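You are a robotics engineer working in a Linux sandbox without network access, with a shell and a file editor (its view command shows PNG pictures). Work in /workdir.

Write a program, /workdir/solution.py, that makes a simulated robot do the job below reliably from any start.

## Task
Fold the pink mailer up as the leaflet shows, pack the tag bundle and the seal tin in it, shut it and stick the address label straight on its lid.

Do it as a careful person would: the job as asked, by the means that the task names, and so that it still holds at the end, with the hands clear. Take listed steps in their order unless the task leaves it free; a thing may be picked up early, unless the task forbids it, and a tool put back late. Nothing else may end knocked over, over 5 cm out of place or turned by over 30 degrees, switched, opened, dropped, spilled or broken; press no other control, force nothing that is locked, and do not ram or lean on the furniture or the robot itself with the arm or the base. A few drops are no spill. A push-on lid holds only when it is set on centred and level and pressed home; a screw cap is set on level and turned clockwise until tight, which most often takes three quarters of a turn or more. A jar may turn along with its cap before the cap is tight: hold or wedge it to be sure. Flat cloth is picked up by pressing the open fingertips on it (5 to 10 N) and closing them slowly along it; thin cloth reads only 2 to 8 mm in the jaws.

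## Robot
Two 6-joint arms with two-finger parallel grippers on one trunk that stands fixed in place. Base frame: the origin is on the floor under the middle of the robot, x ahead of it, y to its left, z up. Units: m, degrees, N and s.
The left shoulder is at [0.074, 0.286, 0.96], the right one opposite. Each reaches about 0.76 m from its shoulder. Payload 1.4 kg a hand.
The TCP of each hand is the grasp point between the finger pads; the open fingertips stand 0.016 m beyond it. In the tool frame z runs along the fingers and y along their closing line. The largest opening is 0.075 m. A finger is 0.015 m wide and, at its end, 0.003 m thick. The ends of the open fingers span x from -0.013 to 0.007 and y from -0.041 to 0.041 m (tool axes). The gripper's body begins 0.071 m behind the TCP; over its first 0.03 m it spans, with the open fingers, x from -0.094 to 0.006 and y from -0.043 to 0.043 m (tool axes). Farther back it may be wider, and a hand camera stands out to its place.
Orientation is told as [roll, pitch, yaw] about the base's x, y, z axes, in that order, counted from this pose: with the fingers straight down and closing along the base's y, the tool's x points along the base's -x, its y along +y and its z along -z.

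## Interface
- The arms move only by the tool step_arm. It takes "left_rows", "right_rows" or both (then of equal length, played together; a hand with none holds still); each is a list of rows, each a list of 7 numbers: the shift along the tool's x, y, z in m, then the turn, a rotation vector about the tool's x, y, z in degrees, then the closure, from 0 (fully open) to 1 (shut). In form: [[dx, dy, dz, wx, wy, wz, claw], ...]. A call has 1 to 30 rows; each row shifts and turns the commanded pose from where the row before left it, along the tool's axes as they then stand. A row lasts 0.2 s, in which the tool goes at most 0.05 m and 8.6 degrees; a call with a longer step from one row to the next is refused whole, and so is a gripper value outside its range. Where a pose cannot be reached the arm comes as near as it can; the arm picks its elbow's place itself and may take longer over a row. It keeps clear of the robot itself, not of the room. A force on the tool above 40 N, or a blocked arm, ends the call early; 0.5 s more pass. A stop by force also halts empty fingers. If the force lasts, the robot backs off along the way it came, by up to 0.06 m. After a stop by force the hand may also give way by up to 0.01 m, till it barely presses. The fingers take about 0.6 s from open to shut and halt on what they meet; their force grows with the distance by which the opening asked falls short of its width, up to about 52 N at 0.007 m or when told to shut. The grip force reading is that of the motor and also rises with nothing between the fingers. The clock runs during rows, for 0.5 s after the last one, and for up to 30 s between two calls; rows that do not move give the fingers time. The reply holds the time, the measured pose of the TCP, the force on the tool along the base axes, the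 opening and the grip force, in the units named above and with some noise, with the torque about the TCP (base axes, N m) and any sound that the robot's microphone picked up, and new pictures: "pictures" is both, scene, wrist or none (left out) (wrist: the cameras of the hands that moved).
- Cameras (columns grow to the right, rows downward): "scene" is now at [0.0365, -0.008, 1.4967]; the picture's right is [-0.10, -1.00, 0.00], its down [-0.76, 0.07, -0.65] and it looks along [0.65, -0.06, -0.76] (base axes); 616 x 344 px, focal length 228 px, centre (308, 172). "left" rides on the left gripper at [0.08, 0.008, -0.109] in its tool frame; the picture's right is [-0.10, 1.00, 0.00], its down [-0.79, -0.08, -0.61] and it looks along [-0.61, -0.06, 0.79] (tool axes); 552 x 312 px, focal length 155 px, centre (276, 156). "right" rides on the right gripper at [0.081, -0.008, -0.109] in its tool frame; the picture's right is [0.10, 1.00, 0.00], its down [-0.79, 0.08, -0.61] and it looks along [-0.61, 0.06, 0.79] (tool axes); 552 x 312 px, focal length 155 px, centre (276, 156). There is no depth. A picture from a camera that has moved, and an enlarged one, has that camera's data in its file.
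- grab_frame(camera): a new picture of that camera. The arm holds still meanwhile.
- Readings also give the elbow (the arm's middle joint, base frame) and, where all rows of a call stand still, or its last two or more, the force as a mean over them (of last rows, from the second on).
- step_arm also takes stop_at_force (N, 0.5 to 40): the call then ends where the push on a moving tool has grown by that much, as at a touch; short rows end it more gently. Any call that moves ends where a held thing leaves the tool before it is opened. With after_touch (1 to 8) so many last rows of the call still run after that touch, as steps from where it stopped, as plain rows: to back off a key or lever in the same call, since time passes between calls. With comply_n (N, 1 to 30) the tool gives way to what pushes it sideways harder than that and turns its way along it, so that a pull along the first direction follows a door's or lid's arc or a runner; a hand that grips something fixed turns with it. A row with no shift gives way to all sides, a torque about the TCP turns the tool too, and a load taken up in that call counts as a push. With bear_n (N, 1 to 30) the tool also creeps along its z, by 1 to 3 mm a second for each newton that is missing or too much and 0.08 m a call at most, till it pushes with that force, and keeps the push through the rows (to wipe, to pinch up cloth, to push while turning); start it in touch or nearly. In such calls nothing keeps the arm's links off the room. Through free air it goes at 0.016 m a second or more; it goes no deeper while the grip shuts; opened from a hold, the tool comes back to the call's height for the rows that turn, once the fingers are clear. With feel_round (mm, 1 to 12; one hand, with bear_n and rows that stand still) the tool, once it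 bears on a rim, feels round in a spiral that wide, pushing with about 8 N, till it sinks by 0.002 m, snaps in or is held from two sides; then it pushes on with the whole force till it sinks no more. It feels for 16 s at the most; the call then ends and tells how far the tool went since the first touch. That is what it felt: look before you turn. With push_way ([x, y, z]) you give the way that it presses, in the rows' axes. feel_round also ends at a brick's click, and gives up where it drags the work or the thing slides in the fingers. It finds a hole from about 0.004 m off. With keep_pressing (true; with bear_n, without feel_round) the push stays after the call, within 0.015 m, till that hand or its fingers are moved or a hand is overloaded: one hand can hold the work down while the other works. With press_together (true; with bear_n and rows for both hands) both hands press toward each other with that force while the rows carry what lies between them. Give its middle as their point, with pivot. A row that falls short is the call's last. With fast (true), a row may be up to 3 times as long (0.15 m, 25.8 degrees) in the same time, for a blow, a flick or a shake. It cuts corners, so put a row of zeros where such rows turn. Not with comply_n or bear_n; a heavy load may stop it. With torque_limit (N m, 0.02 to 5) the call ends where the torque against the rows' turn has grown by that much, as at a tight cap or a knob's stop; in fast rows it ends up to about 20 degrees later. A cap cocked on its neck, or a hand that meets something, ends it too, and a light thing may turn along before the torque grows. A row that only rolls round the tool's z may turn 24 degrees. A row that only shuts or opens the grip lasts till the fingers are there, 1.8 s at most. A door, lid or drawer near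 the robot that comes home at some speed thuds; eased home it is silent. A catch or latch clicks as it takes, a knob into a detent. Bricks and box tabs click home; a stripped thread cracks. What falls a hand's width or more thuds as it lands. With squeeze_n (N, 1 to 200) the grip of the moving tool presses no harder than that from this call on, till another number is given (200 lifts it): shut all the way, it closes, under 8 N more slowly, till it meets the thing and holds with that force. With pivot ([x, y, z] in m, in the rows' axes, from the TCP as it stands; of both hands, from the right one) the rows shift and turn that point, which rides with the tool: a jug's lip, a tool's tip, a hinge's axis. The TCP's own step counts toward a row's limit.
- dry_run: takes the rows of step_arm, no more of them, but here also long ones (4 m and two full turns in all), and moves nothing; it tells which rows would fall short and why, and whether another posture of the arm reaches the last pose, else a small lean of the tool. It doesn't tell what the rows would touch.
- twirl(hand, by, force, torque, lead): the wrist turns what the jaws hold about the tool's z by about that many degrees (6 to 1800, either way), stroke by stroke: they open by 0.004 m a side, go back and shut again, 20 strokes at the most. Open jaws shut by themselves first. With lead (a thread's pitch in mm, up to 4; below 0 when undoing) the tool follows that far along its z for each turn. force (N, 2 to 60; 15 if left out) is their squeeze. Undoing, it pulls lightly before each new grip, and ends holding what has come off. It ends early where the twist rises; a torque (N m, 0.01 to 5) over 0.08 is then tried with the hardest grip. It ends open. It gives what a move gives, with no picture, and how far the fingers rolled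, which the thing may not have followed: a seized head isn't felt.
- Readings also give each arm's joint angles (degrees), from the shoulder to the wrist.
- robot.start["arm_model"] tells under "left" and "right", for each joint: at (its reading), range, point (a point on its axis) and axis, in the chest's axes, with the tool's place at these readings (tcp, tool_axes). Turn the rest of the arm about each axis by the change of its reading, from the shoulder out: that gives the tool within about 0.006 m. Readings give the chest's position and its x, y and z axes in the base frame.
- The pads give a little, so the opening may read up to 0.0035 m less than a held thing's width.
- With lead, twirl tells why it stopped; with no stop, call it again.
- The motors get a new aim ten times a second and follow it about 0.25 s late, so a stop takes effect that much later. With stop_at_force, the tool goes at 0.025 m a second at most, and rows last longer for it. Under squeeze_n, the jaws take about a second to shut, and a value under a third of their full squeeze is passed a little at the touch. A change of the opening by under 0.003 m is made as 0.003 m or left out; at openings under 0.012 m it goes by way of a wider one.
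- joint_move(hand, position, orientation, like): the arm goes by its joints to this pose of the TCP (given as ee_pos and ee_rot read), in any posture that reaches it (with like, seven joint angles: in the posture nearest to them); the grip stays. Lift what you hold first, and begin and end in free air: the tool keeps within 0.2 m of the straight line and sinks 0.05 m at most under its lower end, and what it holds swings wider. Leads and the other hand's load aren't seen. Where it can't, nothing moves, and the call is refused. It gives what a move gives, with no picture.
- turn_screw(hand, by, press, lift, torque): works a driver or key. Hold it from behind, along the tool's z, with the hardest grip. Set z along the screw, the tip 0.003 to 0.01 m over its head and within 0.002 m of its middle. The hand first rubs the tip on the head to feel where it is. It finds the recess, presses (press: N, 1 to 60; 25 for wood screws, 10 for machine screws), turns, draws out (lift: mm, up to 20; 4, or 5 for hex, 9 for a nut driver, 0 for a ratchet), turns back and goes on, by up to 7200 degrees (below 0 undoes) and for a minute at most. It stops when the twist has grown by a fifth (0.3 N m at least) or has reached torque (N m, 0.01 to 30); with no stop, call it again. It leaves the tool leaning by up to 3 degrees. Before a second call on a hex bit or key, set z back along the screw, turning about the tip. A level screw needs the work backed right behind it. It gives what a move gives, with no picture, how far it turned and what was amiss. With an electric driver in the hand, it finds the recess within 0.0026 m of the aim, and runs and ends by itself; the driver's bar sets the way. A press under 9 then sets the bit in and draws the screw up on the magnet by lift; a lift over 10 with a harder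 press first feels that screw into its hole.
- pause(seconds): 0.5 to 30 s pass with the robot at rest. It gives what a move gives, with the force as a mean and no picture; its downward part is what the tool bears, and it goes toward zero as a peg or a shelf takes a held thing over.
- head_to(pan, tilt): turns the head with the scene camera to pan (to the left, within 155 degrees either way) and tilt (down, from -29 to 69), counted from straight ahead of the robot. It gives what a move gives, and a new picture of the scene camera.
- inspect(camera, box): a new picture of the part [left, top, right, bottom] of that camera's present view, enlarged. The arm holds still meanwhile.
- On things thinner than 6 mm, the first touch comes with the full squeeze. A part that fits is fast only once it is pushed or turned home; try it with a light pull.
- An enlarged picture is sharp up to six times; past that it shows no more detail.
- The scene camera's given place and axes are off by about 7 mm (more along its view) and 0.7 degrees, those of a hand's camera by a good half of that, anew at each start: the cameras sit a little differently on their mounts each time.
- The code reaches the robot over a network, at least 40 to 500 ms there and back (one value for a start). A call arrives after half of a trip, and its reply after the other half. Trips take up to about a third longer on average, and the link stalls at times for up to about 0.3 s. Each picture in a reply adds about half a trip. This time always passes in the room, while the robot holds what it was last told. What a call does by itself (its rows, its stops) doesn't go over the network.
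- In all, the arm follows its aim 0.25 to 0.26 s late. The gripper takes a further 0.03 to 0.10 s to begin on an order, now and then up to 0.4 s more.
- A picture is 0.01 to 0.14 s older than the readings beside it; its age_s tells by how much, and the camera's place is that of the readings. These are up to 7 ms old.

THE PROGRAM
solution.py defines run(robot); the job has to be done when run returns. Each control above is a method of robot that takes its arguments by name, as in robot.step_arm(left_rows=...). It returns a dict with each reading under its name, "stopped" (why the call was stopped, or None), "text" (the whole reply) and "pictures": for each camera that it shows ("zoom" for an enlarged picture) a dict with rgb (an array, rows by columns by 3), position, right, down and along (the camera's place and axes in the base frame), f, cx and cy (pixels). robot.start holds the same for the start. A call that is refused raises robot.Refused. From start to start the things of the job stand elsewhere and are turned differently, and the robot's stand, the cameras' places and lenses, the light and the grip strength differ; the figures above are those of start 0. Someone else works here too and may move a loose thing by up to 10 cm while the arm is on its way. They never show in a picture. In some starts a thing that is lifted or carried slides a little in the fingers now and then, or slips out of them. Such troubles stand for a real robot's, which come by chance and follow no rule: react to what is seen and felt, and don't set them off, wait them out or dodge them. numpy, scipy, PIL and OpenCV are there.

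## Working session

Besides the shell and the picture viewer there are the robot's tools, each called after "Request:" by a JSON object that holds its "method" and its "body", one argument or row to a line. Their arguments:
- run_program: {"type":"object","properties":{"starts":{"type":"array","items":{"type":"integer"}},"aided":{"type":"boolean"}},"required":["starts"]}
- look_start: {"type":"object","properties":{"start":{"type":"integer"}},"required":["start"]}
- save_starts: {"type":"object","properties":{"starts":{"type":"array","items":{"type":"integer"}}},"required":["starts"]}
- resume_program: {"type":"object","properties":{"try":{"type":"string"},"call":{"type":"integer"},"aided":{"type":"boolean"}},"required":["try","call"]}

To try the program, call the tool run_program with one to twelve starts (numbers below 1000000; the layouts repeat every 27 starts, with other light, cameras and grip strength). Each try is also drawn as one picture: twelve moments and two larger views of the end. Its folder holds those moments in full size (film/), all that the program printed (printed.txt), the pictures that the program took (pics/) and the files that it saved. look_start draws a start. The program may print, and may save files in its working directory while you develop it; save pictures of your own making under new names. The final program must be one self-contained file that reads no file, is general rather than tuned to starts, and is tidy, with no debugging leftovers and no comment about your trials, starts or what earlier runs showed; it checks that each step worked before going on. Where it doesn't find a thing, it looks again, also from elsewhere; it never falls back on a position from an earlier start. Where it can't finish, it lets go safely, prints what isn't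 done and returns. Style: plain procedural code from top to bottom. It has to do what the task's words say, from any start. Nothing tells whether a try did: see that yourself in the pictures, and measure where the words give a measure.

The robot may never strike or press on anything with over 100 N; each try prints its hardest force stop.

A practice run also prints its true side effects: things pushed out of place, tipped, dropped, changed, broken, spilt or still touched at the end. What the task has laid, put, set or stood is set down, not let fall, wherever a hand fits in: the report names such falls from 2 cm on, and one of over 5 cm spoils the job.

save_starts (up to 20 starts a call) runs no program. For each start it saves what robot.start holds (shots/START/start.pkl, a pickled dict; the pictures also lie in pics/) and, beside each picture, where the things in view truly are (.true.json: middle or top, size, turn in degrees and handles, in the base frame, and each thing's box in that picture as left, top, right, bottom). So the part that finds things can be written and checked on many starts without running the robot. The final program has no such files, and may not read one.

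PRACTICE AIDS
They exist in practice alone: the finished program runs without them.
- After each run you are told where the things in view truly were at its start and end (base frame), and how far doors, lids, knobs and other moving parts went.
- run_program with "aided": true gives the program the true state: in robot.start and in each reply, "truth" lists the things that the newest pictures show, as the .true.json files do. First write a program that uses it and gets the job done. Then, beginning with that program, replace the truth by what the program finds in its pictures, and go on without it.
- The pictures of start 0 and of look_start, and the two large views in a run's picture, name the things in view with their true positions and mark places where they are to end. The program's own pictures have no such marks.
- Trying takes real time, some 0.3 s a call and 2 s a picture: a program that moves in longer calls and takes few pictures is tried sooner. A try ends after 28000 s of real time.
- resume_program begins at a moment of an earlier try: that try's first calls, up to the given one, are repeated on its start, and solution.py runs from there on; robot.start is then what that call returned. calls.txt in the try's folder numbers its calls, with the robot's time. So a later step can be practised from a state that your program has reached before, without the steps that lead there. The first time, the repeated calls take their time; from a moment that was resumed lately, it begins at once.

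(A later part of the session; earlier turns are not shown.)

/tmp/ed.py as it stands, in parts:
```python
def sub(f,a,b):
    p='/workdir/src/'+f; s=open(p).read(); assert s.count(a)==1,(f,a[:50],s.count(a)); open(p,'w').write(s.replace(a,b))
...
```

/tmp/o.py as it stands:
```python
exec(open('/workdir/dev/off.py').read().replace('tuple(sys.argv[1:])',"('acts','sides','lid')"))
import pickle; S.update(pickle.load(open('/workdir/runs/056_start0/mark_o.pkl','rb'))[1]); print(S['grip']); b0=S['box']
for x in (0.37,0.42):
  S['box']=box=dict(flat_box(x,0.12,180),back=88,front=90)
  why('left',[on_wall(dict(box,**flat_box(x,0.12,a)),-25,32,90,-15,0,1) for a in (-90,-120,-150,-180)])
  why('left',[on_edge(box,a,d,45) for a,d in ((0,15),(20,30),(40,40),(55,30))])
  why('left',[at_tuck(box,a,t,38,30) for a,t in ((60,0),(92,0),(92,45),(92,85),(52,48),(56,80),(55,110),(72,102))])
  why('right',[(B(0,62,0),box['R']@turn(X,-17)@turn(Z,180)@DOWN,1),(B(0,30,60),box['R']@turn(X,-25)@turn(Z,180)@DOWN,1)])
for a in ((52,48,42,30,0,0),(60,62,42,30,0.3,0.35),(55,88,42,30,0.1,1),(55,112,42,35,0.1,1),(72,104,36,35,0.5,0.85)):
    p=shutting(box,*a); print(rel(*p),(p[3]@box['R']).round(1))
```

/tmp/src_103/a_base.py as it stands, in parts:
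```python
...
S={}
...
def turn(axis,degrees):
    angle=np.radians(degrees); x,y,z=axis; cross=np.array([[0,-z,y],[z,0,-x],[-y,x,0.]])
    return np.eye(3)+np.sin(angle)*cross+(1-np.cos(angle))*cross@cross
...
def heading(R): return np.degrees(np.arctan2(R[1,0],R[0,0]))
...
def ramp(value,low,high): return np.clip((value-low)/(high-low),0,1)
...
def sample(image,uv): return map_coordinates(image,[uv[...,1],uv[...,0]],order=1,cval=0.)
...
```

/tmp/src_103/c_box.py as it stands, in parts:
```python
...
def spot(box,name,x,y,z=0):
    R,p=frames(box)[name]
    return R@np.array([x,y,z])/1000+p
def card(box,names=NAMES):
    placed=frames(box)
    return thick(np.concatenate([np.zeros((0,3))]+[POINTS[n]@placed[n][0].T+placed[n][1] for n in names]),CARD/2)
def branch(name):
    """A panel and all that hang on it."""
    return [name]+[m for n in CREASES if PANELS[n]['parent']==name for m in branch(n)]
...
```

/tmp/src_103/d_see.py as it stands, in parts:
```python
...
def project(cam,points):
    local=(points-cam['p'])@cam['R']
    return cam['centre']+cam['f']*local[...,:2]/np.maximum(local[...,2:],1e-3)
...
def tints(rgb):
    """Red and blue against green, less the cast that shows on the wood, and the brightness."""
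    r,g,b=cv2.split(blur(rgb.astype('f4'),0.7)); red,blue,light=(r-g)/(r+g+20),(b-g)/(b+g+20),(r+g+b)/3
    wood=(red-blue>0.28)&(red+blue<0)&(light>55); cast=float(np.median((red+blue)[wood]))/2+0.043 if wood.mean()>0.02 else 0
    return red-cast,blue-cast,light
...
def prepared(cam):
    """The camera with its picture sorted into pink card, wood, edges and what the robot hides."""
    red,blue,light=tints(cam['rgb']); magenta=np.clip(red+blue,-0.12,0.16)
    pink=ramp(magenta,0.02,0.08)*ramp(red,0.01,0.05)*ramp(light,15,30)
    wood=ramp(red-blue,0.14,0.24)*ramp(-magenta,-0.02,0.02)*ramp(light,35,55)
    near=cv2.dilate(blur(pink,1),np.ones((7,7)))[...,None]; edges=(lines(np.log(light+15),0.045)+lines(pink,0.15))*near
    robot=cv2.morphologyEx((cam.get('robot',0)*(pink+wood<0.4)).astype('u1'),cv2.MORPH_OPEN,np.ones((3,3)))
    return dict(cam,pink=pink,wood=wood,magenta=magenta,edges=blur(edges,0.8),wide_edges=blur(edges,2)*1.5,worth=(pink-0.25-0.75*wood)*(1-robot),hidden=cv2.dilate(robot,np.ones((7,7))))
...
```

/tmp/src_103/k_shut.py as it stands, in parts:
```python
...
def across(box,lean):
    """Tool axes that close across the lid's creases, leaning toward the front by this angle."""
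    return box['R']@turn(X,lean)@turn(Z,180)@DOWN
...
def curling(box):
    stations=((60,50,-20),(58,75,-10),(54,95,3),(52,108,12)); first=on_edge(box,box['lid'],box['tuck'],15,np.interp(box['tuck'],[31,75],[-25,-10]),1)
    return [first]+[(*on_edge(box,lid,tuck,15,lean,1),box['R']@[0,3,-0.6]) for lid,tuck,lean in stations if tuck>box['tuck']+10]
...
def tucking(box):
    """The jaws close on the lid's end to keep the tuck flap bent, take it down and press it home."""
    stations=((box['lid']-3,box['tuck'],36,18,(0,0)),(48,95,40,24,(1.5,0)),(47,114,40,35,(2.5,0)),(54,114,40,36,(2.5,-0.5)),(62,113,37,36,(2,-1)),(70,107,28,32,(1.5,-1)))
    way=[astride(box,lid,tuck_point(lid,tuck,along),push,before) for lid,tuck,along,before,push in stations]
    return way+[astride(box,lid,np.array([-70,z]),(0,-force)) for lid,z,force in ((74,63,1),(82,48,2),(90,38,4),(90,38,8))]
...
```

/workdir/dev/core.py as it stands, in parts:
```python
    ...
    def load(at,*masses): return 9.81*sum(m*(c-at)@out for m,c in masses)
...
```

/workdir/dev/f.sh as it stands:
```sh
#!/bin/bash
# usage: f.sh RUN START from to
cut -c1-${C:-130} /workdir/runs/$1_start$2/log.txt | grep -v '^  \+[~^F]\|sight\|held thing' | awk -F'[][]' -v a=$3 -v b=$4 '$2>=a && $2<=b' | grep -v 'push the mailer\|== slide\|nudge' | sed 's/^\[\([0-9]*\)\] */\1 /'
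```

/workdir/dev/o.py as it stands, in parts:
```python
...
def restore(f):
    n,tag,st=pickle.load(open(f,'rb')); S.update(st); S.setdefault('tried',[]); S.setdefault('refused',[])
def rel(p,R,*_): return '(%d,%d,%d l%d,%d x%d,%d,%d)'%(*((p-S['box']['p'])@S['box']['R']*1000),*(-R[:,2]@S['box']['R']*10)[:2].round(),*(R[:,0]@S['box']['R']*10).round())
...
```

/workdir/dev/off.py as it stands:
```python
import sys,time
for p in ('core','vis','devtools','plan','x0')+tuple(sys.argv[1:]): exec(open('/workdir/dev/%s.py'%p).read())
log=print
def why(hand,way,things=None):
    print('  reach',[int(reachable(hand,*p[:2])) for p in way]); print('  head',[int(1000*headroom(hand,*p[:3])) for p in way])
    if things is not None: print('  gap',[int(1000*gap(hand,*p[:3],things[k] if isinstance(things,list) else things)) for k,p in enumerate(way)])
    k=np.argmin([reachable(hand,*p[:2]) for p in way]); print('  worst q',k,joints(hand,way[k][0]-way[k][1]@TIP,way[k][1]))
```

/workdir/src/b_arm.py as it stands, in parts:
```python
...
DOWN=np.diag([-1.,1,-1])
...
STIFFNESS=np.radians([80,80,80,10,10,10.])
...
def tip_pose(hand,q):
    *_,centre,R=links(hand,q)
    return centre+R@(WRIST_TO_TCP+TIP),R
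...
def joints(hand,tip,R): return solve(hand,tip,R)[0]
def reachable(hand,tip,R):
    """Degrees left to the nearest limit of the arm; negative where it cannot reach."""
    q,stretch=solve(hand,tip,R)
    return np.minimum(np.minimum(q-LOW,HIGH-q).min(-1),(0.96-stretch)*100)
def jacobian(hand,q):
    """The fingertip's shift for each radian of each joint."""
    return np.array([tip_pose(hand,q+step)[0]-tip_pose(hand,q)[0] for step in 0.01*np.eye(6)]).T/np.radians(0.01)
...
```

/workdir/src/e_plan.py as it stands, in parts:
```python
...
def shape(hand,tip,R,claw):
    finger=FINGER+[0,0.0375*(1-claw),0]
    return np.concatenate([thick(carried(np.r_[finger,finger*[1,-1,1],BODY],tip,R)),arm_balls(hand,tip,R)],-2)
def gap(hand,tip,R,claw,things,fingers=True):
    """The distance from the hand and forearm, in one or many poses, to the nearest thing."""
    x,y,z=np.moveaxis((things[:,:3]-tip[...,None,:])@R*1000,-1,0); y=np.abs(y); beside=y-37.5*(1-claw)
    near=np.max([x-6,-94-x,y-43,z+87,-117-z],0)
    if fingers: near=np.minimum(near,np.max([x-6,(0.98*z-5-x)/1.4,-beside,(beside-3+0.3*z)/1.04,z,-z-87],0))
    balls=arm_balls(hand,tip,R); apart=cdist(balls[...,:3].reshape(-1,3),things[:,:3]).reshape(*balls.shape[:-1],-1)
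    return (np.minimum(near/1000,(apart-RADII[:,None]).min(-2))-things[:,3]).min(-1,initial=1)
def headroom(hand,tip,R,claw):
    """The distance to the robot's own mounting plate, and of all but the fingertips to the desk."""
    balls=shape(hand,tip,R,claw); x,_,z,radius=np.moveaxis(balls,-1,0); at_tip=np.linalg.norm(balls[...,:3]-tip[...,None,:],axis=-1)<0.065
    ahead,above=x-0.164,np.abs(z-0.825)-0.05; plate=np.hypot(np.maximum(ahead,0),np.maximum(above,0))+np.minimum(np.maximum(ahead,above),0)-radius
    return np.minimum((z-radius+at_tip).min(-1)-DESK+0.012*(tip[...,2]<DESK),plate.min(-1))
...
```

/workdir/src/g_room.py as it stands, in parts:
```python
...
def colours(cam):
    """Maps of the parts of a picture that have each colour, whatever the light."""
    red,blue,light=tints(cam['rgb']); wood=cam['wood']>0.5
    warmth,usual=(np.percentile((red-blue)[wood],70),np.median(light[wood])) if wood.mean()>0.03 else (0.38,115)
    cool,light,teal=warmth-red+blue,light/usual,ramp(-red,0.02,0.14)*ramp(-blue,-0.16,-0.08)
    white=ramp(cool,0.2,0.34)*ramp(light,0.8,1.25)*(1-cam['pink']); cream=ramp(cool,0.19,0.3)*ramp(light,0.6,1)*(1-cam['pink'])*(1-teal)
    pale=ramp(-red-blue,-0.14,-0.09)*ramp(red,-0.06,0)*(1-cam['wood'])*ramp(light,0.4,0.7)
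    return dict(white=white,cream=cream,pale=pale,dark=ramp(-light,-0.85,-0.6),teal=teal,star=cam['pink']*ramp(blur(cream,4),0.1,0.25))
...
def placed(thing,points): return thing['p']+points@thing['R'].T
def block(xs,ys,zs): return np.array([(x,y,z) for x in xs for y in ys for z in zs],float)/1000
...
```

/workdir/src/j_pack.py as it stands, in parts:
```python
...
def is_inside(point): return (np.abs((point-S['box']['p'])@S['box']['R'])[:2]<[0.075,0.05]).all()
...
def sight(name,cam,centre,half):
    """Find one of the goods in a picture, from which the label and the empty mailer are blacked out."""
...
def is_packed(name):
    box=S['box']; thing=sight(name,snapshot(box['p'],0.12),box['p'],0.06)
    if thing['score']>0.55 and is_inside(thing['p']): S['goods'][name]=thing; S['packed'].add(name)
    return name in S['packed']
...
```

View /tmp/m.png

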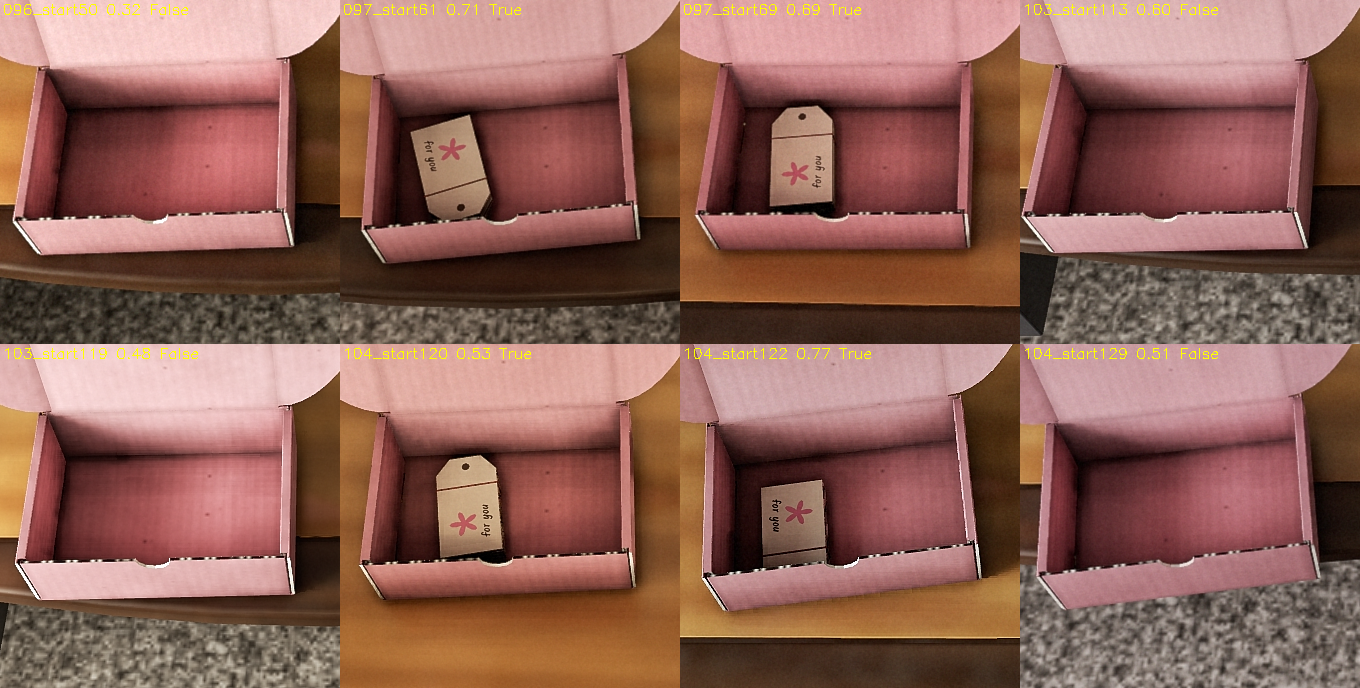

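```bash
cd /workdir; cat > /tmp/t2.py <<'E'
exec(open('/workdir/dev/o.py').read())
def log_sight(*a): pass
D={}
for f in sorted(glob.glob('/workdir/runs/09[678]*/sight*.pkl')+glob.glob('/workdir/runs/10[34]*/sight*.pkl')):
    d=pickle.load(open(f,'rb')); T={t['name']:t for t in d['truth']}
    if d['name']!='tag bundle': continue
    S.update(label=d['label'],box=d['box']); cam=d['cam']
    if cam['p'][2]<1.3 or np.linalg.norm(project(cam,d['box']['p'])-np.array(cam['rgb'].shape[1::-1])/2)>40 or cam['f']<500: continue
    t=T.get('tag bundle'); ins=bool(t and is_inside(np.array(t['centre'])))
    D.setdefault((f.split('/')[3],ins),d)
pickle.dump(D,open('/tmp/packed.pkl','wb'))
for (k,ins),d in D.items():
    if not ins: continue
    cam=d['cam']; red,blue,light=tints(cam['rgb']); S.update(box=d['box'])
    u=project(cam,placed(d['thing'],block(range(-30,31,5),range(-16,17,4),[14]))); v=project(cam,np.array([spot(d['box'],'base',x,y,1) for x in range(-70,71,7) for y in range(-20,50,7)]))
    print(k,'%.2f'%d['thing']['score'],'tag',[round(float(np.median(sample(a,u))),2) for a in (red,blue,light)],'floor',[round(float(np.median(sample(a,v))),2) for a in (red,blue,light)],'p20 red %.2f'%np.percentile(sample(red,v),35))
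E
python3 /tmp/t2.py | sort -k2 | awk 'NR<9 || NR%4==0'
```

```text
104_start120 0.53 tag [0.09, -0.11, 161.51] floor [0.29, -0.05, 97.85] p20 red 0.29
097_start69 0.69 tag [0.1, -0.1, 146.14] floor [0.27, -0.03, 92.71] p20 red 0.26
097_start61 0.71 tag [0.11, -0.1, 134.86] floor [0.28, -0.03, 95.55] p20 red 0.28
104_start122 0.77 tag [0.15, -0.06, 98.97] floor [0.28, 0.02, 97.66] p20 red 0.26
096_start50 0.82 tag [0.16, -0.07, 126.92] floor [0.31, 0.01, 120.57] p20 red 0.29
096_start37 0.84 tag [0.11, -0.07, 127.41] floor [0.26, 0.0, 92.1] p20 red 0.26
103_start112 0.84 tag [0.15, -0.1, 108.61] floor [0.3, -0.02, 107.16] p20 red 0.28
096_start28 0.86 tag [0.09, -0.08, 164.64] floor [0.28, -0.02, 115.33] p20 red 0.26
096_start47 0.90 tag [0.15, -0.1, 108.25] floor [0.3, -0.02, 92.27] p20 red 0.29
104_start123 0.92 tag [0.09, -0.03, 142.92] floor [0.25, 0.05, 121.32] p20 red 0.23
097_start76 0.92 tag [0.16, -0.09, 117.54] floor [0.28, -0.01, 114.1] p20 red 0.26
098_start58 0.94 tag [0.1, -0.06, 132.64] floor [0.26, 0.02, 113.15] p20 red 0.25
104_start125 0.95 tag [0.08, -0.06, 163.1] floor [0.25, 0.01, 125.43] p20 red 0.23
098_start106 0.96 tag [0.11, -0.06, 135.19] floor [0.26, 0.01, 113.25] p20 red 0.25
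103_start108 1.00 tag [0.11, -0.05, 121.74] floor [0.27, 0.03, 86.43] p20 red 0.26
```

```bash
cd /workdir; cat > /tmp/e.py <<'E'
exec(open('/workdir/dev/ed.py').read())
sub('g_room.py',"ramp(red,-0.06,0)*(1-cam['wood'])*ramp(light,0.4,0.7)","ramp(red,-0.06,0)*ramp(cool,0.04,0.12)*ramp(light,0.4,0.7)")
E
cp -r src /tmp/src_104; python3 /tmp/e.py; cat > /tmp/t3.py <<'E'
exec(open('/workdir/dev/o.py').read())
def log_sight(*a): pass
D=pickle.load(open('/tmp/packed.pkl','rb')); R={True:[],False:[]}
for (k,ins),d in D.items():
    S.update(label=d['label'],box=d['box']); cam=prepared(dict(d['cam'],robot=0)); t=sight('tag bundle',cam,d['box']['p'],0.06)
    R[ins].append((round(float(t['score']),2),bool(is_inside(t['p'])),k))
print(sorted(R[True])[:6]); print(sorted(R[False])[::-1][:10])
E
python3 /tmp/t3.py
```

```text
[(0.77, True, '104_start122'), (0.82, True, '096_start50'), (0.83, True, '096_start37'), (0.85, True, '103_start112'), (0.88, True, '103_start116'), (0.9, True, '096_start45')]
[(0.6, False, '103_start113'), (0.48, False, '103_start119'), (0.32, False, '096_start50'), (0.22, True, '097_start75'), (0.2, True, '098_start75'), (0.19, True, '096_start46'), (0.18, True, '104_start123'), (0.18, True, '096_start45'), (0.16, False, '098_start97'), (0.15, True, '104_start128')]
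```

```bash
cd /workdir; cat src/k_shut.py src/l_label.py src/m_run.py; C=260 dev/f.sh 104 122 545 645
```

```text
#= Shutting the lid
def set_wing(hand): set_flap(hand+' wing',80,88,fold_flap,[hand+' wing','lid'])
def turn_round(): bring_to(station(0.39,0.13,176),0.02,8)
def across(box,lean):
    """Tool axes that close across the lid's creases, leaning toward the front by this angle."""
    return box['R']@turn(X,lean)@turn(Z,180)@DOWN
def on_edge(box,lid,tuck,depth,lean,side):
    """The flank of a finger against the tuck flap's free edge, depth mm from the fingertip."""
    R=across(box,lean)
    return spot(dict(box,lid=lid,tuck=tuck),'tuck',0,277.3)+R@[2,side*(3+0.3*depth),depth]/1000,R,1
def on_tuck(box,lid,tuck,lean,force):
    """The fingertips pushing on the tuck flap's outer face."""
    state=dict(box,lid=lid,tuck=tuck); R=across(box,lean); normal=frames(state)['tuck'][0][:,2]
    return spot(state,'tuck',0,258)-normal*((normal@R@CORNERS.T).max()+CARD/2),R,1,force*normal
def lowering(box):
    """The left hand's way that takes the lid half way down, by the tuck flap's edge."""
    stations=((-30,12),(-15,12),(0,15),(10,25),(20,32),(40,40),(55,35))
    return [on_edge(box,lid,box['tuck'],depth,45,-1) for lid,depth in stations if lid>min(box['lid'],50)-24]
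def blame_wings():
    S['wings in doubt']=True; S['maybe']=[dict(S['box'],lid=angle) for angle in (0,20)]; S['box'].update({hand+' wing':80 for hand in HANDS})
    raise RuntimeError('a wing kept the lid up')
def crease_lid():
    """Take the lid down, hold it there, and bend the tuck flap over the front wall."""
    for hand in HANDS if S.pop('wings in doubt',False) else (): set_wing(hand)
    turn_round(); box=S['box']; way=lowering(box); hover('left',way[0],0.02); go('left',way,step=0.008,hold=2); log_lag('left','lid')
    if lag('left')[2]<-0.012: blame_wings()
    S['box']=dict(box,lid=55); look('lid',others=[box]); box=S['box']; S['maybe']=[dict(box)]
    if box['lid']<40: raise RuntimeError('the finger missed the lid')
    pressing=spot(box,'base',0,12,60),across(box,-25),1; hold('right',pressing,8,0.06); log_peek()
    if lag('right')[2]<-0.005: blame_wings()
    box.update(lid=92,tuck=0); go('left',[lifted_by(on_tuck(box,92,0,30,0),0.015)]); settle('left')
    go('left',[on_tuck(box,92,tuck,30,4) for tuck in (5,25,45,65,88)],step=0.008,hold=2); lean_in('left'); wait(5); log_peek()
    go('left',[on_tuck(box,92,tuck,30,0) for tuck in (65,45,25)]); back_off('left',0.09); back_off('right',0.08); box.update(lid=55,tuck=31)
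def stop_behind():
    """Set the right hand down behind the back wall, so that the mailer cannot slide or tip."""
    box=S['box']; R=across(box,-17); near,far=(spot(box,'base',0,y,1) for y in (55,70))
    hover('right',(far,R,1)); go('right',[(far,R,1),(near,R,1)]+[(near,R,1,-force*Z) for force in (2,4,6,8)],step=0.005)
def curling(box):
    stations=((60,50,-20),(58,75,-10),(54,95,3),(52,108,12)); first=on_edge(box,box['lid'],box['tuck'],15,np.interp(box['tuck'],[31,75],[-25,-10]),1)
    return [first]+[(*on_edge(box,lid,tuck,15,lean,1),box['R']@[0,3,-0.6]) for lid,tuck,lean in stations if tuck>box['tuck']+10]
def curl_tuck():
    """Push the tuck flap's edge toward the lid's hinge, until its crease is well set."""
    box=S['box']; way=curling(box); tip,R,_=way[0]; ahead=box['R'][:,1]
    travel('left',(tip-0.018*ahead+0.01*Z,R,1)); go('left',(tip-0.006*ahead,R,1)); settle('left'); stop_behind()
    go('left',way[1:],step=0.008,hold=2); log_lag('left','curl'); log_peek(); wait(5)
    go('left',[on_edge(box,55,tuck,15,15,1) for tuck in (80,55,45)]); back_off('left'); back_off('right',0.08); box.update(lid=55,tuck=62)
def tuck_point(lid,tuck,along): return 56*direction(0)+[0,58.5]+109.6*direction(lid+90)+along*direction(lid+tuck+90)+direction(lid+tuck)
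def astride(box,lid,lower,push,before=32):
    """Open jaws with one fingertip on the lid, so far before its end, and the other at this (y, z) in mm."""
    upper=[56,58.5]+(109.6-before)*direction(lid+90)+direction(lid); span=upper-lower
    return spot(box,'base',0,*(upper+lower)/2),across(box,np.degrees(np.arctan2(span[1],span[0]))),closure(np.linalg.norm(span)/1000),box['R']@[0,*push]
def tucking(box):
    """The jaws close on the lid's end to keep the tuck flap bent, take it down and press it home."""
    stations=((box['lid']-3,box['tuck'],36,18,(0,0)),(48,95,40,24,(1.5,0)),(47,114,40,35,(2.5,0)),(54,114,40,36,(2.5,-0.5)),(62,113,37,36,(2,-1)),(70,107,28,32,(1.5,-1)))
    way=[astride(box,lid,tuck_point(lid,tuck,along),push,before) for lid,tuck,along,before,push in stations]
    return way+[astride(box,lid,np.array([-70,z]),(0,-force)) for lid,z,force in ((74,63,1),(82,48,2),(90,38,4),(90,38,8))]
def tuck_in():
    box=S['box']; way=tucking(box); travel('left',drawn_back(way[0],0.04)); go('left',way[0]); settle('left'); stop_behind()
    for stance in way[1:]: go('left',stance,step=0.006,hold=1); log_lag('left','tuck'); log_peek()
    back_off('left',0.07); back_off('right',0.08); S['maybe']=[dict(box)]; box.update(lid=90,tuck=89)
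def shut_lid():
    if S['box']['tuck']<50: curl_tuck(); park(); look('lid','tuck')
    tuck_in()
def shut_up():
    for hand in HANDS: step('w'+hand,set_wing,hand)
    step('lid',insist,'crease the lid',lambda:bent('tuck',18)() and S['box']['lid']>40,crease_lid,moved=['lid','tuck'])
    step('curl',insist,'tuck the lid in',bent('lid',83),shut_lid,moved=['lid','tuck'])
#= The label
# Pinches of the label's free end: the side they come from, their lean in the label's plane, their roll.
PINCHES=np.array([(side,lean,roll) for side in (-90,-65,-40,-20,0,20,40,65,90) for lean in range(-30,31,10) for roll in (1,-1) if abs(side)==90 or not lean])
def pinch_poses(label,tilt):
    """Fingertips and tool axes of all pinches, with the fingers this far from straight down."""
    side,lean,roll=PINCHES.T; places=np.c_[np.interp(side,[-90,-40,40,90],[-19,-13,13,19]),np.interp(abs(side),[0,40,90],[-32,-33,-36])-abs(lean)/7,0*side]/1000
    axes=Rotation.from_euler('ZXY',np.c_[side,0*side+tilt,lean],degrees=True).as_matrix()@DOWN
    return placed(label,places),label['R']@axes*np.c_[roll,roll,abs(roll)][:,None]
def pinch_costs(hand,tips,axes,claw,things):
    ends=(tips,tips-0.04*axes[:,:,2],tips+0.08*Z)
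    return np.max([trouble(hand,end,axes,claw,things,0.006)+shortfall(gap(hand,end,axes,claw,things,False),0.02) for end in ends],0)
def takings(hand):
    """For each pinch, what it costs to take the label off the feeder, and the stance."""
    things=np.r_[S['fixed'],S['feeder'],thick(placed(S['label'],block(range(-48,49,6),[-24],[-4])),0.001)]; options=[]
    for tilt in (75,65,55,45):
        tips,axes=pinch_poses(S['label'],tilt); costs=pinch_costs(hand,tips,axes,0.55,things)+((75-tilt)/15)**2+abs(PINCHES[:,1])/15+abs(PINCHES[:,0])/90
        options.append([(cost,(tip,R,0.55)) for cost,tip,R in zip(costs,tips,axes)])
    return [cheapest(column) for column in zip(*options)]
def label_place(box,yaw=0): return dict(p=spot(box,'base',20,0,58),R=box['R']@turn(Z,yaw))
def layings(hand,box):
    """For each pinch, what it costs to lay the label on the lid, the stance, and the label's place."""
    finger=FINGER[:12]; things=thinned(S['room']); options=[]
    for yaw,tilt in [(yaw,tilt) for yaw in (0,180) for tilt in (72,64,56,48)]:
        place=label_place(box,yaw); tips,axes=pinch_poses(place,tilt); height=0.001-(np.r_[finger,finger*[1,-1,1]]@axes[:,2].T).min(0); tips=tips+height[:,None]*Z
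        costs=pinch_costs(hand,tips,axes,1,things)+((72-tilt)/12)**2+(height/0.005)**2
        options.append([(cost,((tip,R,1),place)) for cost,tip,R in zip(costs,tips,axes)])
    return [cheapest(column) for column in zip(*options)]
def plan_label(box,taken):
    return cheapest([(a[0]+b[0],(hand,k,a[1])) for hand in HANDS for k,(a,b) in enumerate(zip(taken[hand],layings(hand,box)))])
def present_lid(taken):
    """Push the shut mailer round, if the hand that can take the label cannot lay it where it stands."""
    box=S['box']; now=plan_label(box,taken)[0]; options=[]
    for x,swing in [(x,swing) for x in (0.39,0.44) for swing in range(-60,61,20)] if now>6 else ():
        state=station(x,0.11,heading(box['R'])+swing); options.append((plan_label(state,taken)[0]+abs(swing)/25+15*np.linalg.norm(state['p']-box['p']),state))
    cost,state=cheapest(options); log('label here %.1f there %.1f'%(now,cost),state and (state['p'],heading(state['R'])))
    if cost+2<now:
        goal=planar(state['p']),planar(state['R'][:,0]),(0.02,0.02,0.12)
        insist('turn the lid toward the label',lambda:off_goal(goal)[0]<1.2 or plan_label(S['box'],taken)[0]<cost,nudge,goal,tries=8)
def take_label(hand,stance):
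    """Pinch the label's free end and peel it off the feeder."""
    before=S['label']['p']; travel(hand,lifted_by(drawn_back(stance,0.04),0.06)); settle(hand)
    cam=seen_by(hand); seen=locate('label',cam,before,0.06); log_sight('address label',cam,seen)
    # This view is too flat to tell the distance, but it tells how the hand lies across it.
    ray=unit(before-cam['p']); off=seen['p']-before; sideways=off-ray*(off@ray); log('label off',off*1000,sideways*1000)
    if seen['score']<0.7 or np.linalg.norm(off)>0.045 or np.linalg.norm(sideways)>0.022: raise RuntimeError('the label was not where it had been seen')
    stance=(stance[0]+0.8*sideways,*stance[1:]); go(hand,[drawn_back(stance,far) for far in (0.04,0.025)]); settle(hand,2)
    go(hand,stance,step=0.005); log_lag(hand,'pinch'); go(hand,(None,None,1),hold=4); log('opening',opening(hand))
    log_picture(snapshot(before,0.09),'pinch')
    if opening(hand)>0.0015: raise RuntimeError('the jaws caught the feeder')
    S[hand]['load']=stance; go(hand,[lifted_by(stance,height,1) for height in (0.03,0.1)],step=0.006); travel(hand,parked(hand),0.08)
    left=locate('label',snapshot(before,0.13),before,0.02); log('left',left['score'],left['p']-before)
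    if left['score']>1.25 and np.linalg.norm(left['p']-before)<0.015: S[hand]['load']=None; raise RuntimeError('the label stayed on the feeder')
def laying(stance,place):
    """The way down on which the label's drooping far end, once it touches, stays where it belongs."""
    tip,R,_=stance; far=(placed(place,0.04*Y)-tip)*[1,1,0]; length=np.linalg.norm(far); droop=length*min(0.8,abs(R[2,2])+0.1)
    return [(tip+height*Z+far*(1-np.sqrt(1-(min(height,droop)/length)**2)),R,1) for height in (0.09,droop+0.015,*np.linspace(droop,0,5))]
def lay_label(hand,pinch):
    """Lay the label on the lid; the other hand pins it down while the fingers draw off its glue."""
    other=OTHER[hand]; look(); stance,place=affordable(layings(hand,S['box'])[pinch],'lay the label',40); way=laying(stance,place); tip,R,_=stance
    leaving=[(tip-back*R[:,2]+up*Z,R,0.88) for back,up in ((0.024,0.008),(0.035,0.06))]; points=placed(place,block([0],(10,20,0),[0]))
    pinning=affordable(plan_press(other,points,np.r_[sweep(hand,[stance,*leaving]),S['room']]),'pin the label down',40)
    travel(hand,way[0],0.08); go(hand,way[1]); settle(hand,2)
    log_label('held'); go(hand,way[2:],step=0.005,hold=1); log_lag(hand,'lay'); log_label('laid'); S[hand]['load']=None
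    hold(other,pinning,6,0.015); go(hand,(tip+0.002*Z,R,0.88),hold=3)
    go(hand,leaving,step=0.005); park(hand); go(other,[pinning,lifted_by(pinning,0.04)])
def stick_label():
    if not overlook('label'): raise RuntimeError('the label was not on the feeder')
    park(); taken={hand:takings(hand) for hand in HANDS}; present_lid(taken)
    hand,pinch,stance=affordable(plan_label(S['box'],taken),'take the label',40); log('pinch',hand,PINCHES[pinch],stance[1][:,2]); take_label(hand,stance); lay_label(hand,pinch)
def label_on_lid():
    place=label_place(S['box']); cam=snapshot(place['p'],0.12); label=locate('stuck label',cam,place['p'],0.04); log_sight('address label',cam,label)
    return label if label['score']>0.6 else None
def press_label():
    """Press the label on all over, from its middle outward."""
    label=label_on_lid(); points=sorted(placed(label,block((-20,0,20),(-33,-11,11,33),[0])),key=lambda point:np.linalg.norm(point-label['p']))
    hand,(tip,R,_)=affordable(cheapest([(cost,(hand,stance)) for hand in HANDS for cost,stance in [plan_press(hand,[label['p']],S['room'],(0,18))]]),'press the label on')
    stances=[(point+tip-label['p'],R,1) for point in points]; hover(hand,stances[0],0.015)
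    dabs=((0.01,0),(0.01,0),(0.004,0),(0,0),(0,2),(0,4),(0,6),(0,6),(0,6),(0,3),(0,0),(0.01,0))
    go(hand,[(*lifted_by(stance,height),-force*Z) for stance in stances for height,force in dabs],step=0.012); back_off(hand); park()
def label_up():
    step('label',insist,'stick the label on',label_on_lid,stick_label); step('press',press_label); look('lid'); label=label_on_lid()
    if not label or S['box']['lid']<83: raise RuntimeError('the mailer did not stay shut and labelled')
    askew=abs(wrapped(heading(label['R'])-heading(S['box']['R']),180)); log('askew',askew); log_label('end')
    if askew>6: print('The label is %.0f degrees askew.'%askew)
#= The job
def run(robot):
    stages={'find the things':get_ready,'fold the mailer up':fold_up,'pack it':pack_up,'shut it':shut_up,'stick the label on':label_up}; begin(robot)
    for what in list(stages):
        for _ in range(2):
            if succeeds(what,stages[what]): del stages[what]; break
            let_go()
        else: print('Not done: %s.'%', '.join(stages)); return
    print('The mailer is folded, packed, shut and labelled.')
547 poor look 0.41 T(387 117 751 171 t0)  lid 55/60 tuck 36/31 RG 93/97 LG ?/94
549 look (386 121 171 t0) 0.68 T(387 117 751 171 t0)  lid 55 tuck 36 RG 93 LG ?/94
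549 #### curl  t=1237 real=2040
549 == tuck the lid in
558 curl left lag [ 0 -2  4] push 3.1
565 poor look 0.64 T(386 117 751 171 t0)  lid 55 tuck 58 RG 93 LG ?/95
566 look (384 121 171 t0) 0.64 T(386 117 751 171 t0)  lid 55 tuck 58 RG 93 LG ?/95
574 SHORT row 4: the arm would meet the other arm; short by 0.004 m and 0.0 deg
575 stopped: stopped in row 2 (left hand): the arm was blocked (arm near the other arm); the commanded 
575 STOP []
575 SNAG tuck the lid in : the arms were stopped: stopped in row 2 (left hand): the arm was blocked (arm near the other arm); the commanded pose is now the measured one
583 look (384 121 171 t0) 0.65 T(386 117 751 171 t0)  lid 55 tuck 58 RG 93 LG ?/95
583 == tuck the lid in
591 SHORT row 6: the arm would meet the other arm; short by 0.004 m and 0.0 deg
592 SHORT row 1: the arm would meet the other arm; short by 0.005 m and 1.0 deg
593 SHORT row 1: the arm would meet the other arm; short by 0.006 m and 1.0 deg
595 tuck left lag [ 2  0 -4] push 1.5
596 tuck left lag [ 1  1 -6] push 2.5
597 tuck left lag [ 1  1 -4] push 2.5
598 tuck left lag [ 0  4 -1] push 2.2
599 tuck left lag [ 0  3 -2] push 1.8
600 tuck left lag [0 3 0] push 1.0
601 tuck left lag [ 1  3 -1] push 2.0
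602 tuck left lag [1 5 0] push 4.0
603 tuck left lag [1 6 1] push 8.0
608 poor look 0.61 T(384 114 751 170 t0)  lid 55 tuck 50 RG 93 LG ?/95
609 look (383 119 170 t0) 0.61 T(384 114 751 170 t0)  lid 55 tuck 50 RG 93 LG ?/95
609 == tuck the lid in
617 SHORT row 4: the arm would meet the other arm; short by 0.005 m and 0.0 deg
618 stopped: stopped in row 2 (left hand): the arm was blocked (arm near the other arm); the commanded 
618 STOP []
618 SNAG tuck the lid in : the arms were stopped: stopped in row 2 (left hand): the arm was blocked (arm near the other arm); the commanded pose is now the measured one
626 look (383 119 171 t0) 0.66 T(384 114 751 170 t0)  lid 55 tuck 50 RG 93 LG ?/96
626 == tuck the lid in
633 SHORT row 4: the arm would meet the other arm; short by 0.004 m and 0.0 deg
634 SHORT row 1: the arm would meet the other arm; short by 0.003 m and 0.0 deg
635 stopped: stopped in row 3 (left hand): the arm was blocked (arm near the other arm); the commanded 
635 STOP []
635 SNAG tuck the lid in : the arms were stopped: stopped in row 3 (left hand): the arm was blocked (arm near the other arm); the commanded pose is now the measured one
643 poor look 0.62 T(384 114 751 170 t0)  lid 55 tuck 50 RG 93 LG ?/96
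644 look (383 119 170 t0) 0.62 T(384 114 751 170 t0)  lid 55 tuck 50 RG 93 LG ?/96
644 FAILED             ^^^^^^^^^^^^^^^^^^^^^^^^^^^^^^^^^^^^^
```

```bash
cd /workdir; cat > /tmp/e.py <<'E'
exec(open('/workdir/dev/ed.py').read())
sub('j_pack.py',"if thing['score']>0.55 and is_inside","if thing['score']>0.5 and is_inside")
E
python3 /tmp/e.py; cat > /tmp/t4.py <<'E'
exec(open('/workdir/dev/o.py').read())
def arms(a,b):
    A=shape('left',*a[:3]); B=shape('right',*b[:3]); D=cdist(A[:,:3],B[:,:3])-A[:,3:]-B[:,3]; i,j=np.unravel_index(D.argmin(),D.shape); return int(D.min()*1000),int(i-54),int(j-54)
for f in sorted(glob.glob('/workdir/runs/10[34]*/mark_curl.pkl')):
    restore(f); box=dict(S['box'],lid=55,tuck=60); R=across(box,-17); near=spot(box,'base',0,55,1)
    L=open(f.replace('mark_curl.pkl','log.txt')).read(); L=L[L.index('#### curl'):]; L=L[:L.find('#### label')]
    print(f.split('/')[3],(box['p']*1000).round(),round(heading(box['R'])),[arms(s,(near,R,1)) for s in tucking(box)[:3]],[arms(s,(near,R,1))[0] for s in curling(dict(box,tuck=31))],L.count('other arm'))
E
python3 /tmp/t4.py; grep -n "other arm" runs/103*/log.txt runs/104*/log.txt | grep -v start122 | cut -c1-150
```

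```text
103_start108 [395. 123. 751.] 176 [(32, -25, 6), (46, -28, 6), (37, -39, -20)] [44, 42, 54, 66, 69] 0
103_start109 [389. 126. 751.] 177 [(31, -25, 6), (46, -28, 6), (37, -39, -20)] [44, 42, 54, 66, 68] 0
103_start110 [388. 121. 751.] 176 [(31, -25, 6), (46, -28, 6), (37, -28, 6)] [43, 42, 53, 66, 68] 0
103_start111 [391. 122. 751.] 177 [(32, -25, 6), (46, -28, 6), (37, -39, -20)] [43, 43, 55, 72, 76] 0
103_start112 [409. 121. 751.] 177 [(32, -25, 6), (47, -28, 6), (37, -39, -20)] [45, 43, 55, 67, 69] 0
103_start113 [408. 121. 751.] 177 [(33, -25, 6), (48, -28, 6), (37, -39, -20)] [44, 43, 54, 67, 70] 0
103_start115 [390. 122. 751.] 177 [(32, -25, 6), (47, -28, 6), (37, -39, -20)] [43, 42, 54, 71, 75] 0
103_start116 [391. 120. 751.] 175 [(31, -25, 6), (46, -28, 6), (37, -28, 6)] [43, 42, 53, 66, 68] 0
103_start117 [391. 123. 751.] 174 [(31, -25, 6), (45, -28, 6), (36, -28, 6)] [44, 42, 54, 65, 68] 0
104_start121 [390. 143. 751.] 176 [(30, -25, 6), (45, -28, 6), (36, -28, 6)] [45, 43, 55, 65, 67] 0
104_start122 [386. 121. 751.] 171 [(29, -25, 6), (43, -28, 6), (34, -28, 6)] [44, 44, 56, 69, 74] 13
104_start123 [389. 124. 751.] 174 [(31, -25, 6), (45, -28, 6), (36, -28, 6)] [44, 42, 54, 65, 67] 0
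104_start124 [391. 119. 751.] 175 [(31, -25, 6), (45, -28, 6), (36, -28, 6)] [43, 43, 55, 70, 74] 0
104_start125 [392. 123. 751.] 174 [(31, -25, 6), (45, -28, 6), (36, -28, 6)] [44, 42, 54, 65, 68] 0
104_start127 [413. 140. 751.] 177 [(32, -25, 6), (46, -28, 6), (37, -39, -20)] [46, 45, 56, 66, 69] 0
104_start128 [389. 123. 751.] 175 [(31, -25, 6), (45, -28, 6), (36, -28, 6)] [44, 42, 54, 66, 68] 0
runs/104_start124/log.txt:245:[617] SHORT row 1: the arm would meet the other arm; short by 0.006 m and 0.0 deg
runs/104_start124/log.txt:246:[618] SHORT row 1: the arm would meet the other arm; short by 0.007 m and 1.0 deg
runs/104_start124/log.txt:247:[619] SHORT row 1: the arm would meet the other arm; short by 0.008 m and 1.0 deg
runs/104_start124/log.txt:251:[626] STOP ['right hand out of reach, approached as far as the arm can: row 3 (row 3: the arm would meet the other arm; 
runs/104_start124/log.txt:253:[632] STOP ['right hand out of reach, approached as far as the arm can: row 1 (row 1: the arm would meet the other arm; 
runs/104_start124/log.txt:255:[634] SHORT row 1: the arm would meet the other arm; short by 0.009 m and 1.0 deg
runs/104_start124/log.txt:256:[635] SHORT row 1: the arm would meet the other arm; short by 0.007 m and 0.0 deg
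runs/104_start124/log.txt:257:[640] STOP ['right hand out of reach, approached as far as the arm can: row 1 (row 1: the arm would meet the other arm; 
runs/104_start124/log.txt:259:[642] STOP ['left hand out of reach, approached as far as the arm can: row 1 (row 1: the arm would meet the other arm; s
```

```bash
cd /workdir; cat > /tmp/t4.py <<'E'
exec(open('/workdir/dev/o.py').read())
def arms(a,b):
    A=shape('left',*a[:3]); B=shape('right',*b[:3]); D=cdist(A[:,:3],B[:,:3])-A[:,3:]-B[:,3]; i,j=np.unravel_index(D.argmin(),D.shape); return int(D.min()*1000)
restore('/workdir/runs/104_start122/mark_curl.pkl'); box=dict(S['box'],lid=55,tuck=60)
def cmd(hand,st,push):
    q=joints(hand,*st[:2]); J=jacobian(hand,q); return (*tip_pose(hand,q+push@J/STIFFNESS),1)
for x in (-25,0,25):
  for side in (-15,0,15):
    for roll in (0,180):
        R=box['R']@turn(Y,side)@turn(X,-17)@turn(Z,180+roll)@DOWN; near=spot(box,'base',x,55,1); st=(near,R,1); c=cmd('right',st,-8*Z)
        print(x,side,roll,int(reachable('right',near,R)),int(1000*headroom('right',near,R,1)),min(arms(s,st) for s in tucking(box)+curling(dict(box,tuck=31))),min(arms(s,c) for s in tucking(box)+curling(dict(box,tuck=31))),[arms(s,c) for s in tucking(box)[:4]],int(1000*gap('right',near,R,1,card(box,branch('lid')))))
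print([rel(*s) for s in tucking(box)[:3]])
E
python3 /tmp/t4.py; C=260 dev/f.sh 104 124 578 667
```

```text
-25 -15 0 13 34 52 63 [63, 79, 70, 71] -1
-25 -15 180 -8 58 28 38 [43, 47, 38, 48] -1
-25 0 0 44 52 29 47 [47, 58, 47, 56] -1
-25 0 180 -5 52 25 39 [43, 49, 39, 49] -1
-25 15 0 66 58 27 42 [42, 50, 42, 52] -1
-25 15 180 -4 34 37 52 [59, 60, 52, 60] -1
0 -15 0 26 34 40 58 [62, 68, 58, 60] -1
0 -15 180 -5 58 26 37 [40, 46, 37, 47] -1
0 0 0 52 52 29 41 [41, 51, 41, 51] -1
0 0 180 -2 52 25 42 [45, 51, 42, 51] -1
0 15 0 65 58 28 41 [42, 49, 41, 52] -1
0 15 180 -1 34 40 66 [72, 73, 66, 73] -1
25 -15 0 39 34 37 50 [51, 60, 50, 58] -1
25 -15 180 -2 58 24 37 [39, 46, 37, 47] -1
25 0 0 56 52 26 37 [41, 46, 37, 47] -1
25 0 180 0 52 35 52 [54, 60, 52, 60] -1
25 15 0 62 44 24 40 [40, 49, 40, 51] -1
25 15 180 1 34 53 81 [89, 90, 81, 86] -1
['(0,-39,114 l0,0 x10,0,0)', '(0,-28,108 l0,-3 x10,0,0)', '(0,-18,102 l0,-3 x10,0,0)']
579 poor look 0.63 T(381 128 751 178 t0)  lid 92 tuck 88 RG 93 LG ?/100
580 look (390 120 176 t0) 0.68 T(381 128 751 178 t0)  lid 92 tuck 88/93 RG 93 LG ?/100
580 #### label  t=1331 real=2189
581 == stick the label on
589 label here 5.3 there inf None
589 take the label cost 5.3
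589 pinch right [90  0 -1] [ 0.756 -0.601 -0.259]
593 label off [-2.  5.  0.] [ 0.588  3.832 -1.718]
597 pinch right lag [ 0 -1  0] push 0.0
598 opening 0.0
599 pinch T(381 128 751 178 t0)  front 90 back 91 tuck 88 RFE 90 LBE 90
602 left 0.7541801 [-0.009  0.021  0.   ]
603 poor look 0.62 T(381 128 751 178 t0)  lid 92 tuck 88/93 RG 93 LG ?/100
604 look (391 120 176 t0) 0.64 T(381 128 751 178 t0)  lid 92 tuck 88/93 RG 93/113 LG ?/100
604 lay the label cost 3.9
604 pin the label down cost 0.2
609 LABEL held [ 19.  21. 110.] yaw 0.0 tilt 39 [0.84, 0.882]
610 lay right lag [ 0  1 -2] push 0.0
611 LABEL laid [19.  1. 62.] yaw 0.0 tilt 2 [0.807, 0.819]
616 hold left lag [0 0 2] push 6.0
617 SHORT row 1: the arm would meet the other arm; short by 0.006 m and 0.0 deg
618 SHORT row 1: the arm would meet the other arm; short by 0.007 m and 1.0 deg
619 SHORT row 1: the arm would meet the other arm; short by 0.008 m and 1.0 deg
620 stopped: stopped in row 3 (left hand): the arm was blocked (hand on something outside); the command
620 STOP []
620 SNAG stick the label on : the arms were stopped: stopped in row 3 (left hand): the arm was blocked (hand on something outside); the commanded pose is now the measured one
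626 STOP ['right hand out of reach, approached as far as the arm can: row 3 (row 3: the arm would meet the other arm; short by 0.02 m and 0.0 degrees)']
626 SNAG draw back : the arms were stopped: out of reach
632 STOP ['right hand out of reach, approached as far as the arm can: row 1 (row 1: the arm would meet the other arm; short by 0.017 m and 1.0 degrees)']
632 SNAG draw back : the arms were stopped: out of reach
634 SHORT row 1: the arm would meet the other arm; short by 0.009 m and 1.0 deg
635 SHORT row 1: the arm would meet the other arm; short by 0.007 m and 0.0 deg
640 STOP ['right hand out of reach, approached as far as the arm can: row 1 (row 1: the arm would meet the other arm; short by 0.019 m and 1.0 degrees)']
640 SNAG draw back : the arms were stopped: out of reach
642 STOP ['left hand out of reach, approached as far as the arm can: row 1 (row 1: the arm would meet the other arm; short by 0.018 m and 1.0 degrees)']
642 SNAG draw back : the arms were stopped: out of reach
648 poor look 0.61 T(377 128 751 179 t0)  lid 92 tuck 88/93 RG 93/114 LG ?/100
648 look (385 120 177 t0) 0.61 T(377 128 751 179 t0)  lid 92 tuck 88/93 RG 93/114 LG ?/100
649 #### press  t=1445 real=2374
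650 press the label on cost 0.0
663 poor look 0.63 T(377 128 751 179 t0)  lid 91 tuck 88/93 RG 93/114 LG ?/100
664 look (385 121 177 t0) 0.63 T(377 128 751 179 t0)  lid 91 tuck 88/93 RG 93/114 LG ?/100
665 askew 1.4782373456043558
666 LABEL end [20.  1. 57.] yaw 0.0 tilt 2 [0.806, 0.81]
666 FINISHED real=2453
```

```bash
cd /workdir; grep -n -A14 '^\[616\]\|^616\|call 616' runs/104_start124/raw.txt | cut -c1-260 | head -40; head -c 600 runs/104_start124/raw.txt; cat dev/hooks.py | sed -n 1,45p | cut -c1-260
```

```text
616:[616] F [10, 5] step_arm []
617-[617] F [7, 3] step_arm []
618-[618] F [10, 11] step_arm []
619-[619] F [9, 3] step_arm []
620-[620] F [1, 0] step_arm ['stops so far: 1', 'stopped in row 3 (left hand): the arm was blocked (hand on something outside); the commanded pose is now the measured one']
621-[621] F [4, 1] step_arm ['stops so far: 1']
622-[622] F [3, 1] step_arm ['stops so far: 1']
623-[623] F [2, 1] step_arm ['stops so far: 1']
624-[624] F [2, 0] step_arm ['stops so far: 1']
625-[625] F [3, 4] step_arm ['stops so far: 1']
626-[626] F [2, 4] step_arm ['stops so far: 1']
627-[627] F [5, 4] step_arm ['stops so far: 1']
628-[628] F [4, 4] step_arm ['stops so far: 1']
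629-[629] F [3, 5] step_arm ['stops so far: 1']
630-[630] F [3, 6] step_arm ['stops so far: 1']
[1] F [4, 0] step_arm []
[2] F [3, 4] step_arm []
[3] F [3, 2] head_to []
[4] F [] grab_frame ['taken']
[5] F [] grab_frame ['taken']
[6] F [] inspect ['3.87 times; it has an f, cx and cy of its own']
[7] F [] inspect ['2.52 times; it has an f, cx and cy of its own']
[8] F [4, 1] step_arm []
[9] F [2, 2] pause []
[10] F [] grab_frame ['taken']
[11] F [14, 2] step_arm []
[12] F [7, 2] pause []
[13] F [] grab_frame ['taken']
[14] F [9, 1] step_arm []
[15] F [4, 1] pause []
[16] F [] grab_frame ['taken']
[17] F [4, 1] step_arm []
[18] F [3, 1] pause []
[19] F [] grab_frame ['taken']
[20] F [1, 2]import pickle,base64,time,os,traceback,sys
from PIL import Image
np.set_printoptions(precision=3,suppress=True,linewidth=190)
BLOBS=[]
DEV=dict(n=0,pic=0,skip=None,stop=None,truth=[],t=time.time())
def log(*a):
    with open('log.txt','a') as f: print('[%d]'%DEV['n'],*a,file=f)
def log_if(c,*a):
    if c: log(*a)
def log_trace(e):
    if not isinstance(e,RuntimeError): log('TRACE',traceback.format_exc()[-900:])
class Counted:
    def __init__(s,robot): s._r=robot; s.start=robot.start; s.Refused=robot.Refused
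    def __getattr__(s,name):
        def call(**kw):
            r=getattr(s._r,name)(**kw); DEV['n']+=1
            if isinstance(r,dict):
                if 'truth' in r and r.get('pictures'): DEV['truth']=r['truth']
                for l in r['text'].split('\n'):
                    if 'heard' in l: log('  SOUND',l)
                open('raw.txt','a').write('[%d] F %s %s %s\n'%(DEV['n'],[int(np.linalg.norm(r[h+'_ft_force'])) for h in HANDS if h+'_ft_force' in r],name,[l[:150] for l in r['text'].split('\n') if not re.match('(left|right|chest|head|t:)',l)]))
                if r.get('stopped'): log('  stopped:',r['stopped'][:90])
            return r
        return call
SHORT={n:''.join(w[0] for w in n.split()).upper() if ' ' in n else n for n in CREASES}; SHORT.update({'left wing':'LG','right wing':'RG'})
TN={'front':'front wall','back':'back wall','lid':'lid','tuck':'tuck flap'}
for w in HANDS: TN.update({w+' front ear':w+' front ear',w+' back ear':w+' back ear',w+' wall':w+' outer wall',w+' rim':w+' wall top',w+' lining':w+' inner wall',w+' wing':w+' lid wing'})
def true_parts():
    T={t['name'].replace('pink mailer ',''):t for t in DEV['truth']}; m=T.get('pink mailer')
    if m and 'back wall' not in T and m['tilt']<3:
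        kids=[n for n in ('left back ear','right back ear') if n in T]
        if kids:
            b=dict(lying_at(*m['centre'][:2],m['yaw']),**dict.fromkeys(CREASES,0)); b.update({n:T[n]['now'] for n in kids})
            def off(a): return sum((spot(dict(b,back=a),n,(109.4 if 'right' in n else -109.4),85.3)[2]-T[n]['centre'][2])**2+((spot(dict(b,back=a),n,(109.4 if 'right' in n else -109.4),85.3)-T[n]['centre'])@b['R'][:,1])**2 for n in kids)
            T['back wall']=dict(now=min(range(0,180),key=off)+0.01)
    return T
def true_text(box=None):
    T=true_parts(); s=''
    if 'pink mailer' in T: m=T['pink mailer']; s+='T(%d %d %d %d t%d) '%(*[round(1000*v) for v in m['centre']],m['yaw'],m['tilt'])
    for n in CREASES:
        t=T[TN[n]]['now'] if TN[n] in T else None; e=box[n] if box else None
        if (n in S['locked'] and box) or max(abs(t or 0),abs(e or 0))<3: continue
        s+=' %s %s'%(SHORT[n],'?' if t is None else '%.0f'%t)+('' if e is None or (t is not None and abs(e-t)<3.5) else '/%.0f'%e)
    return s
def save(im,tag):
```

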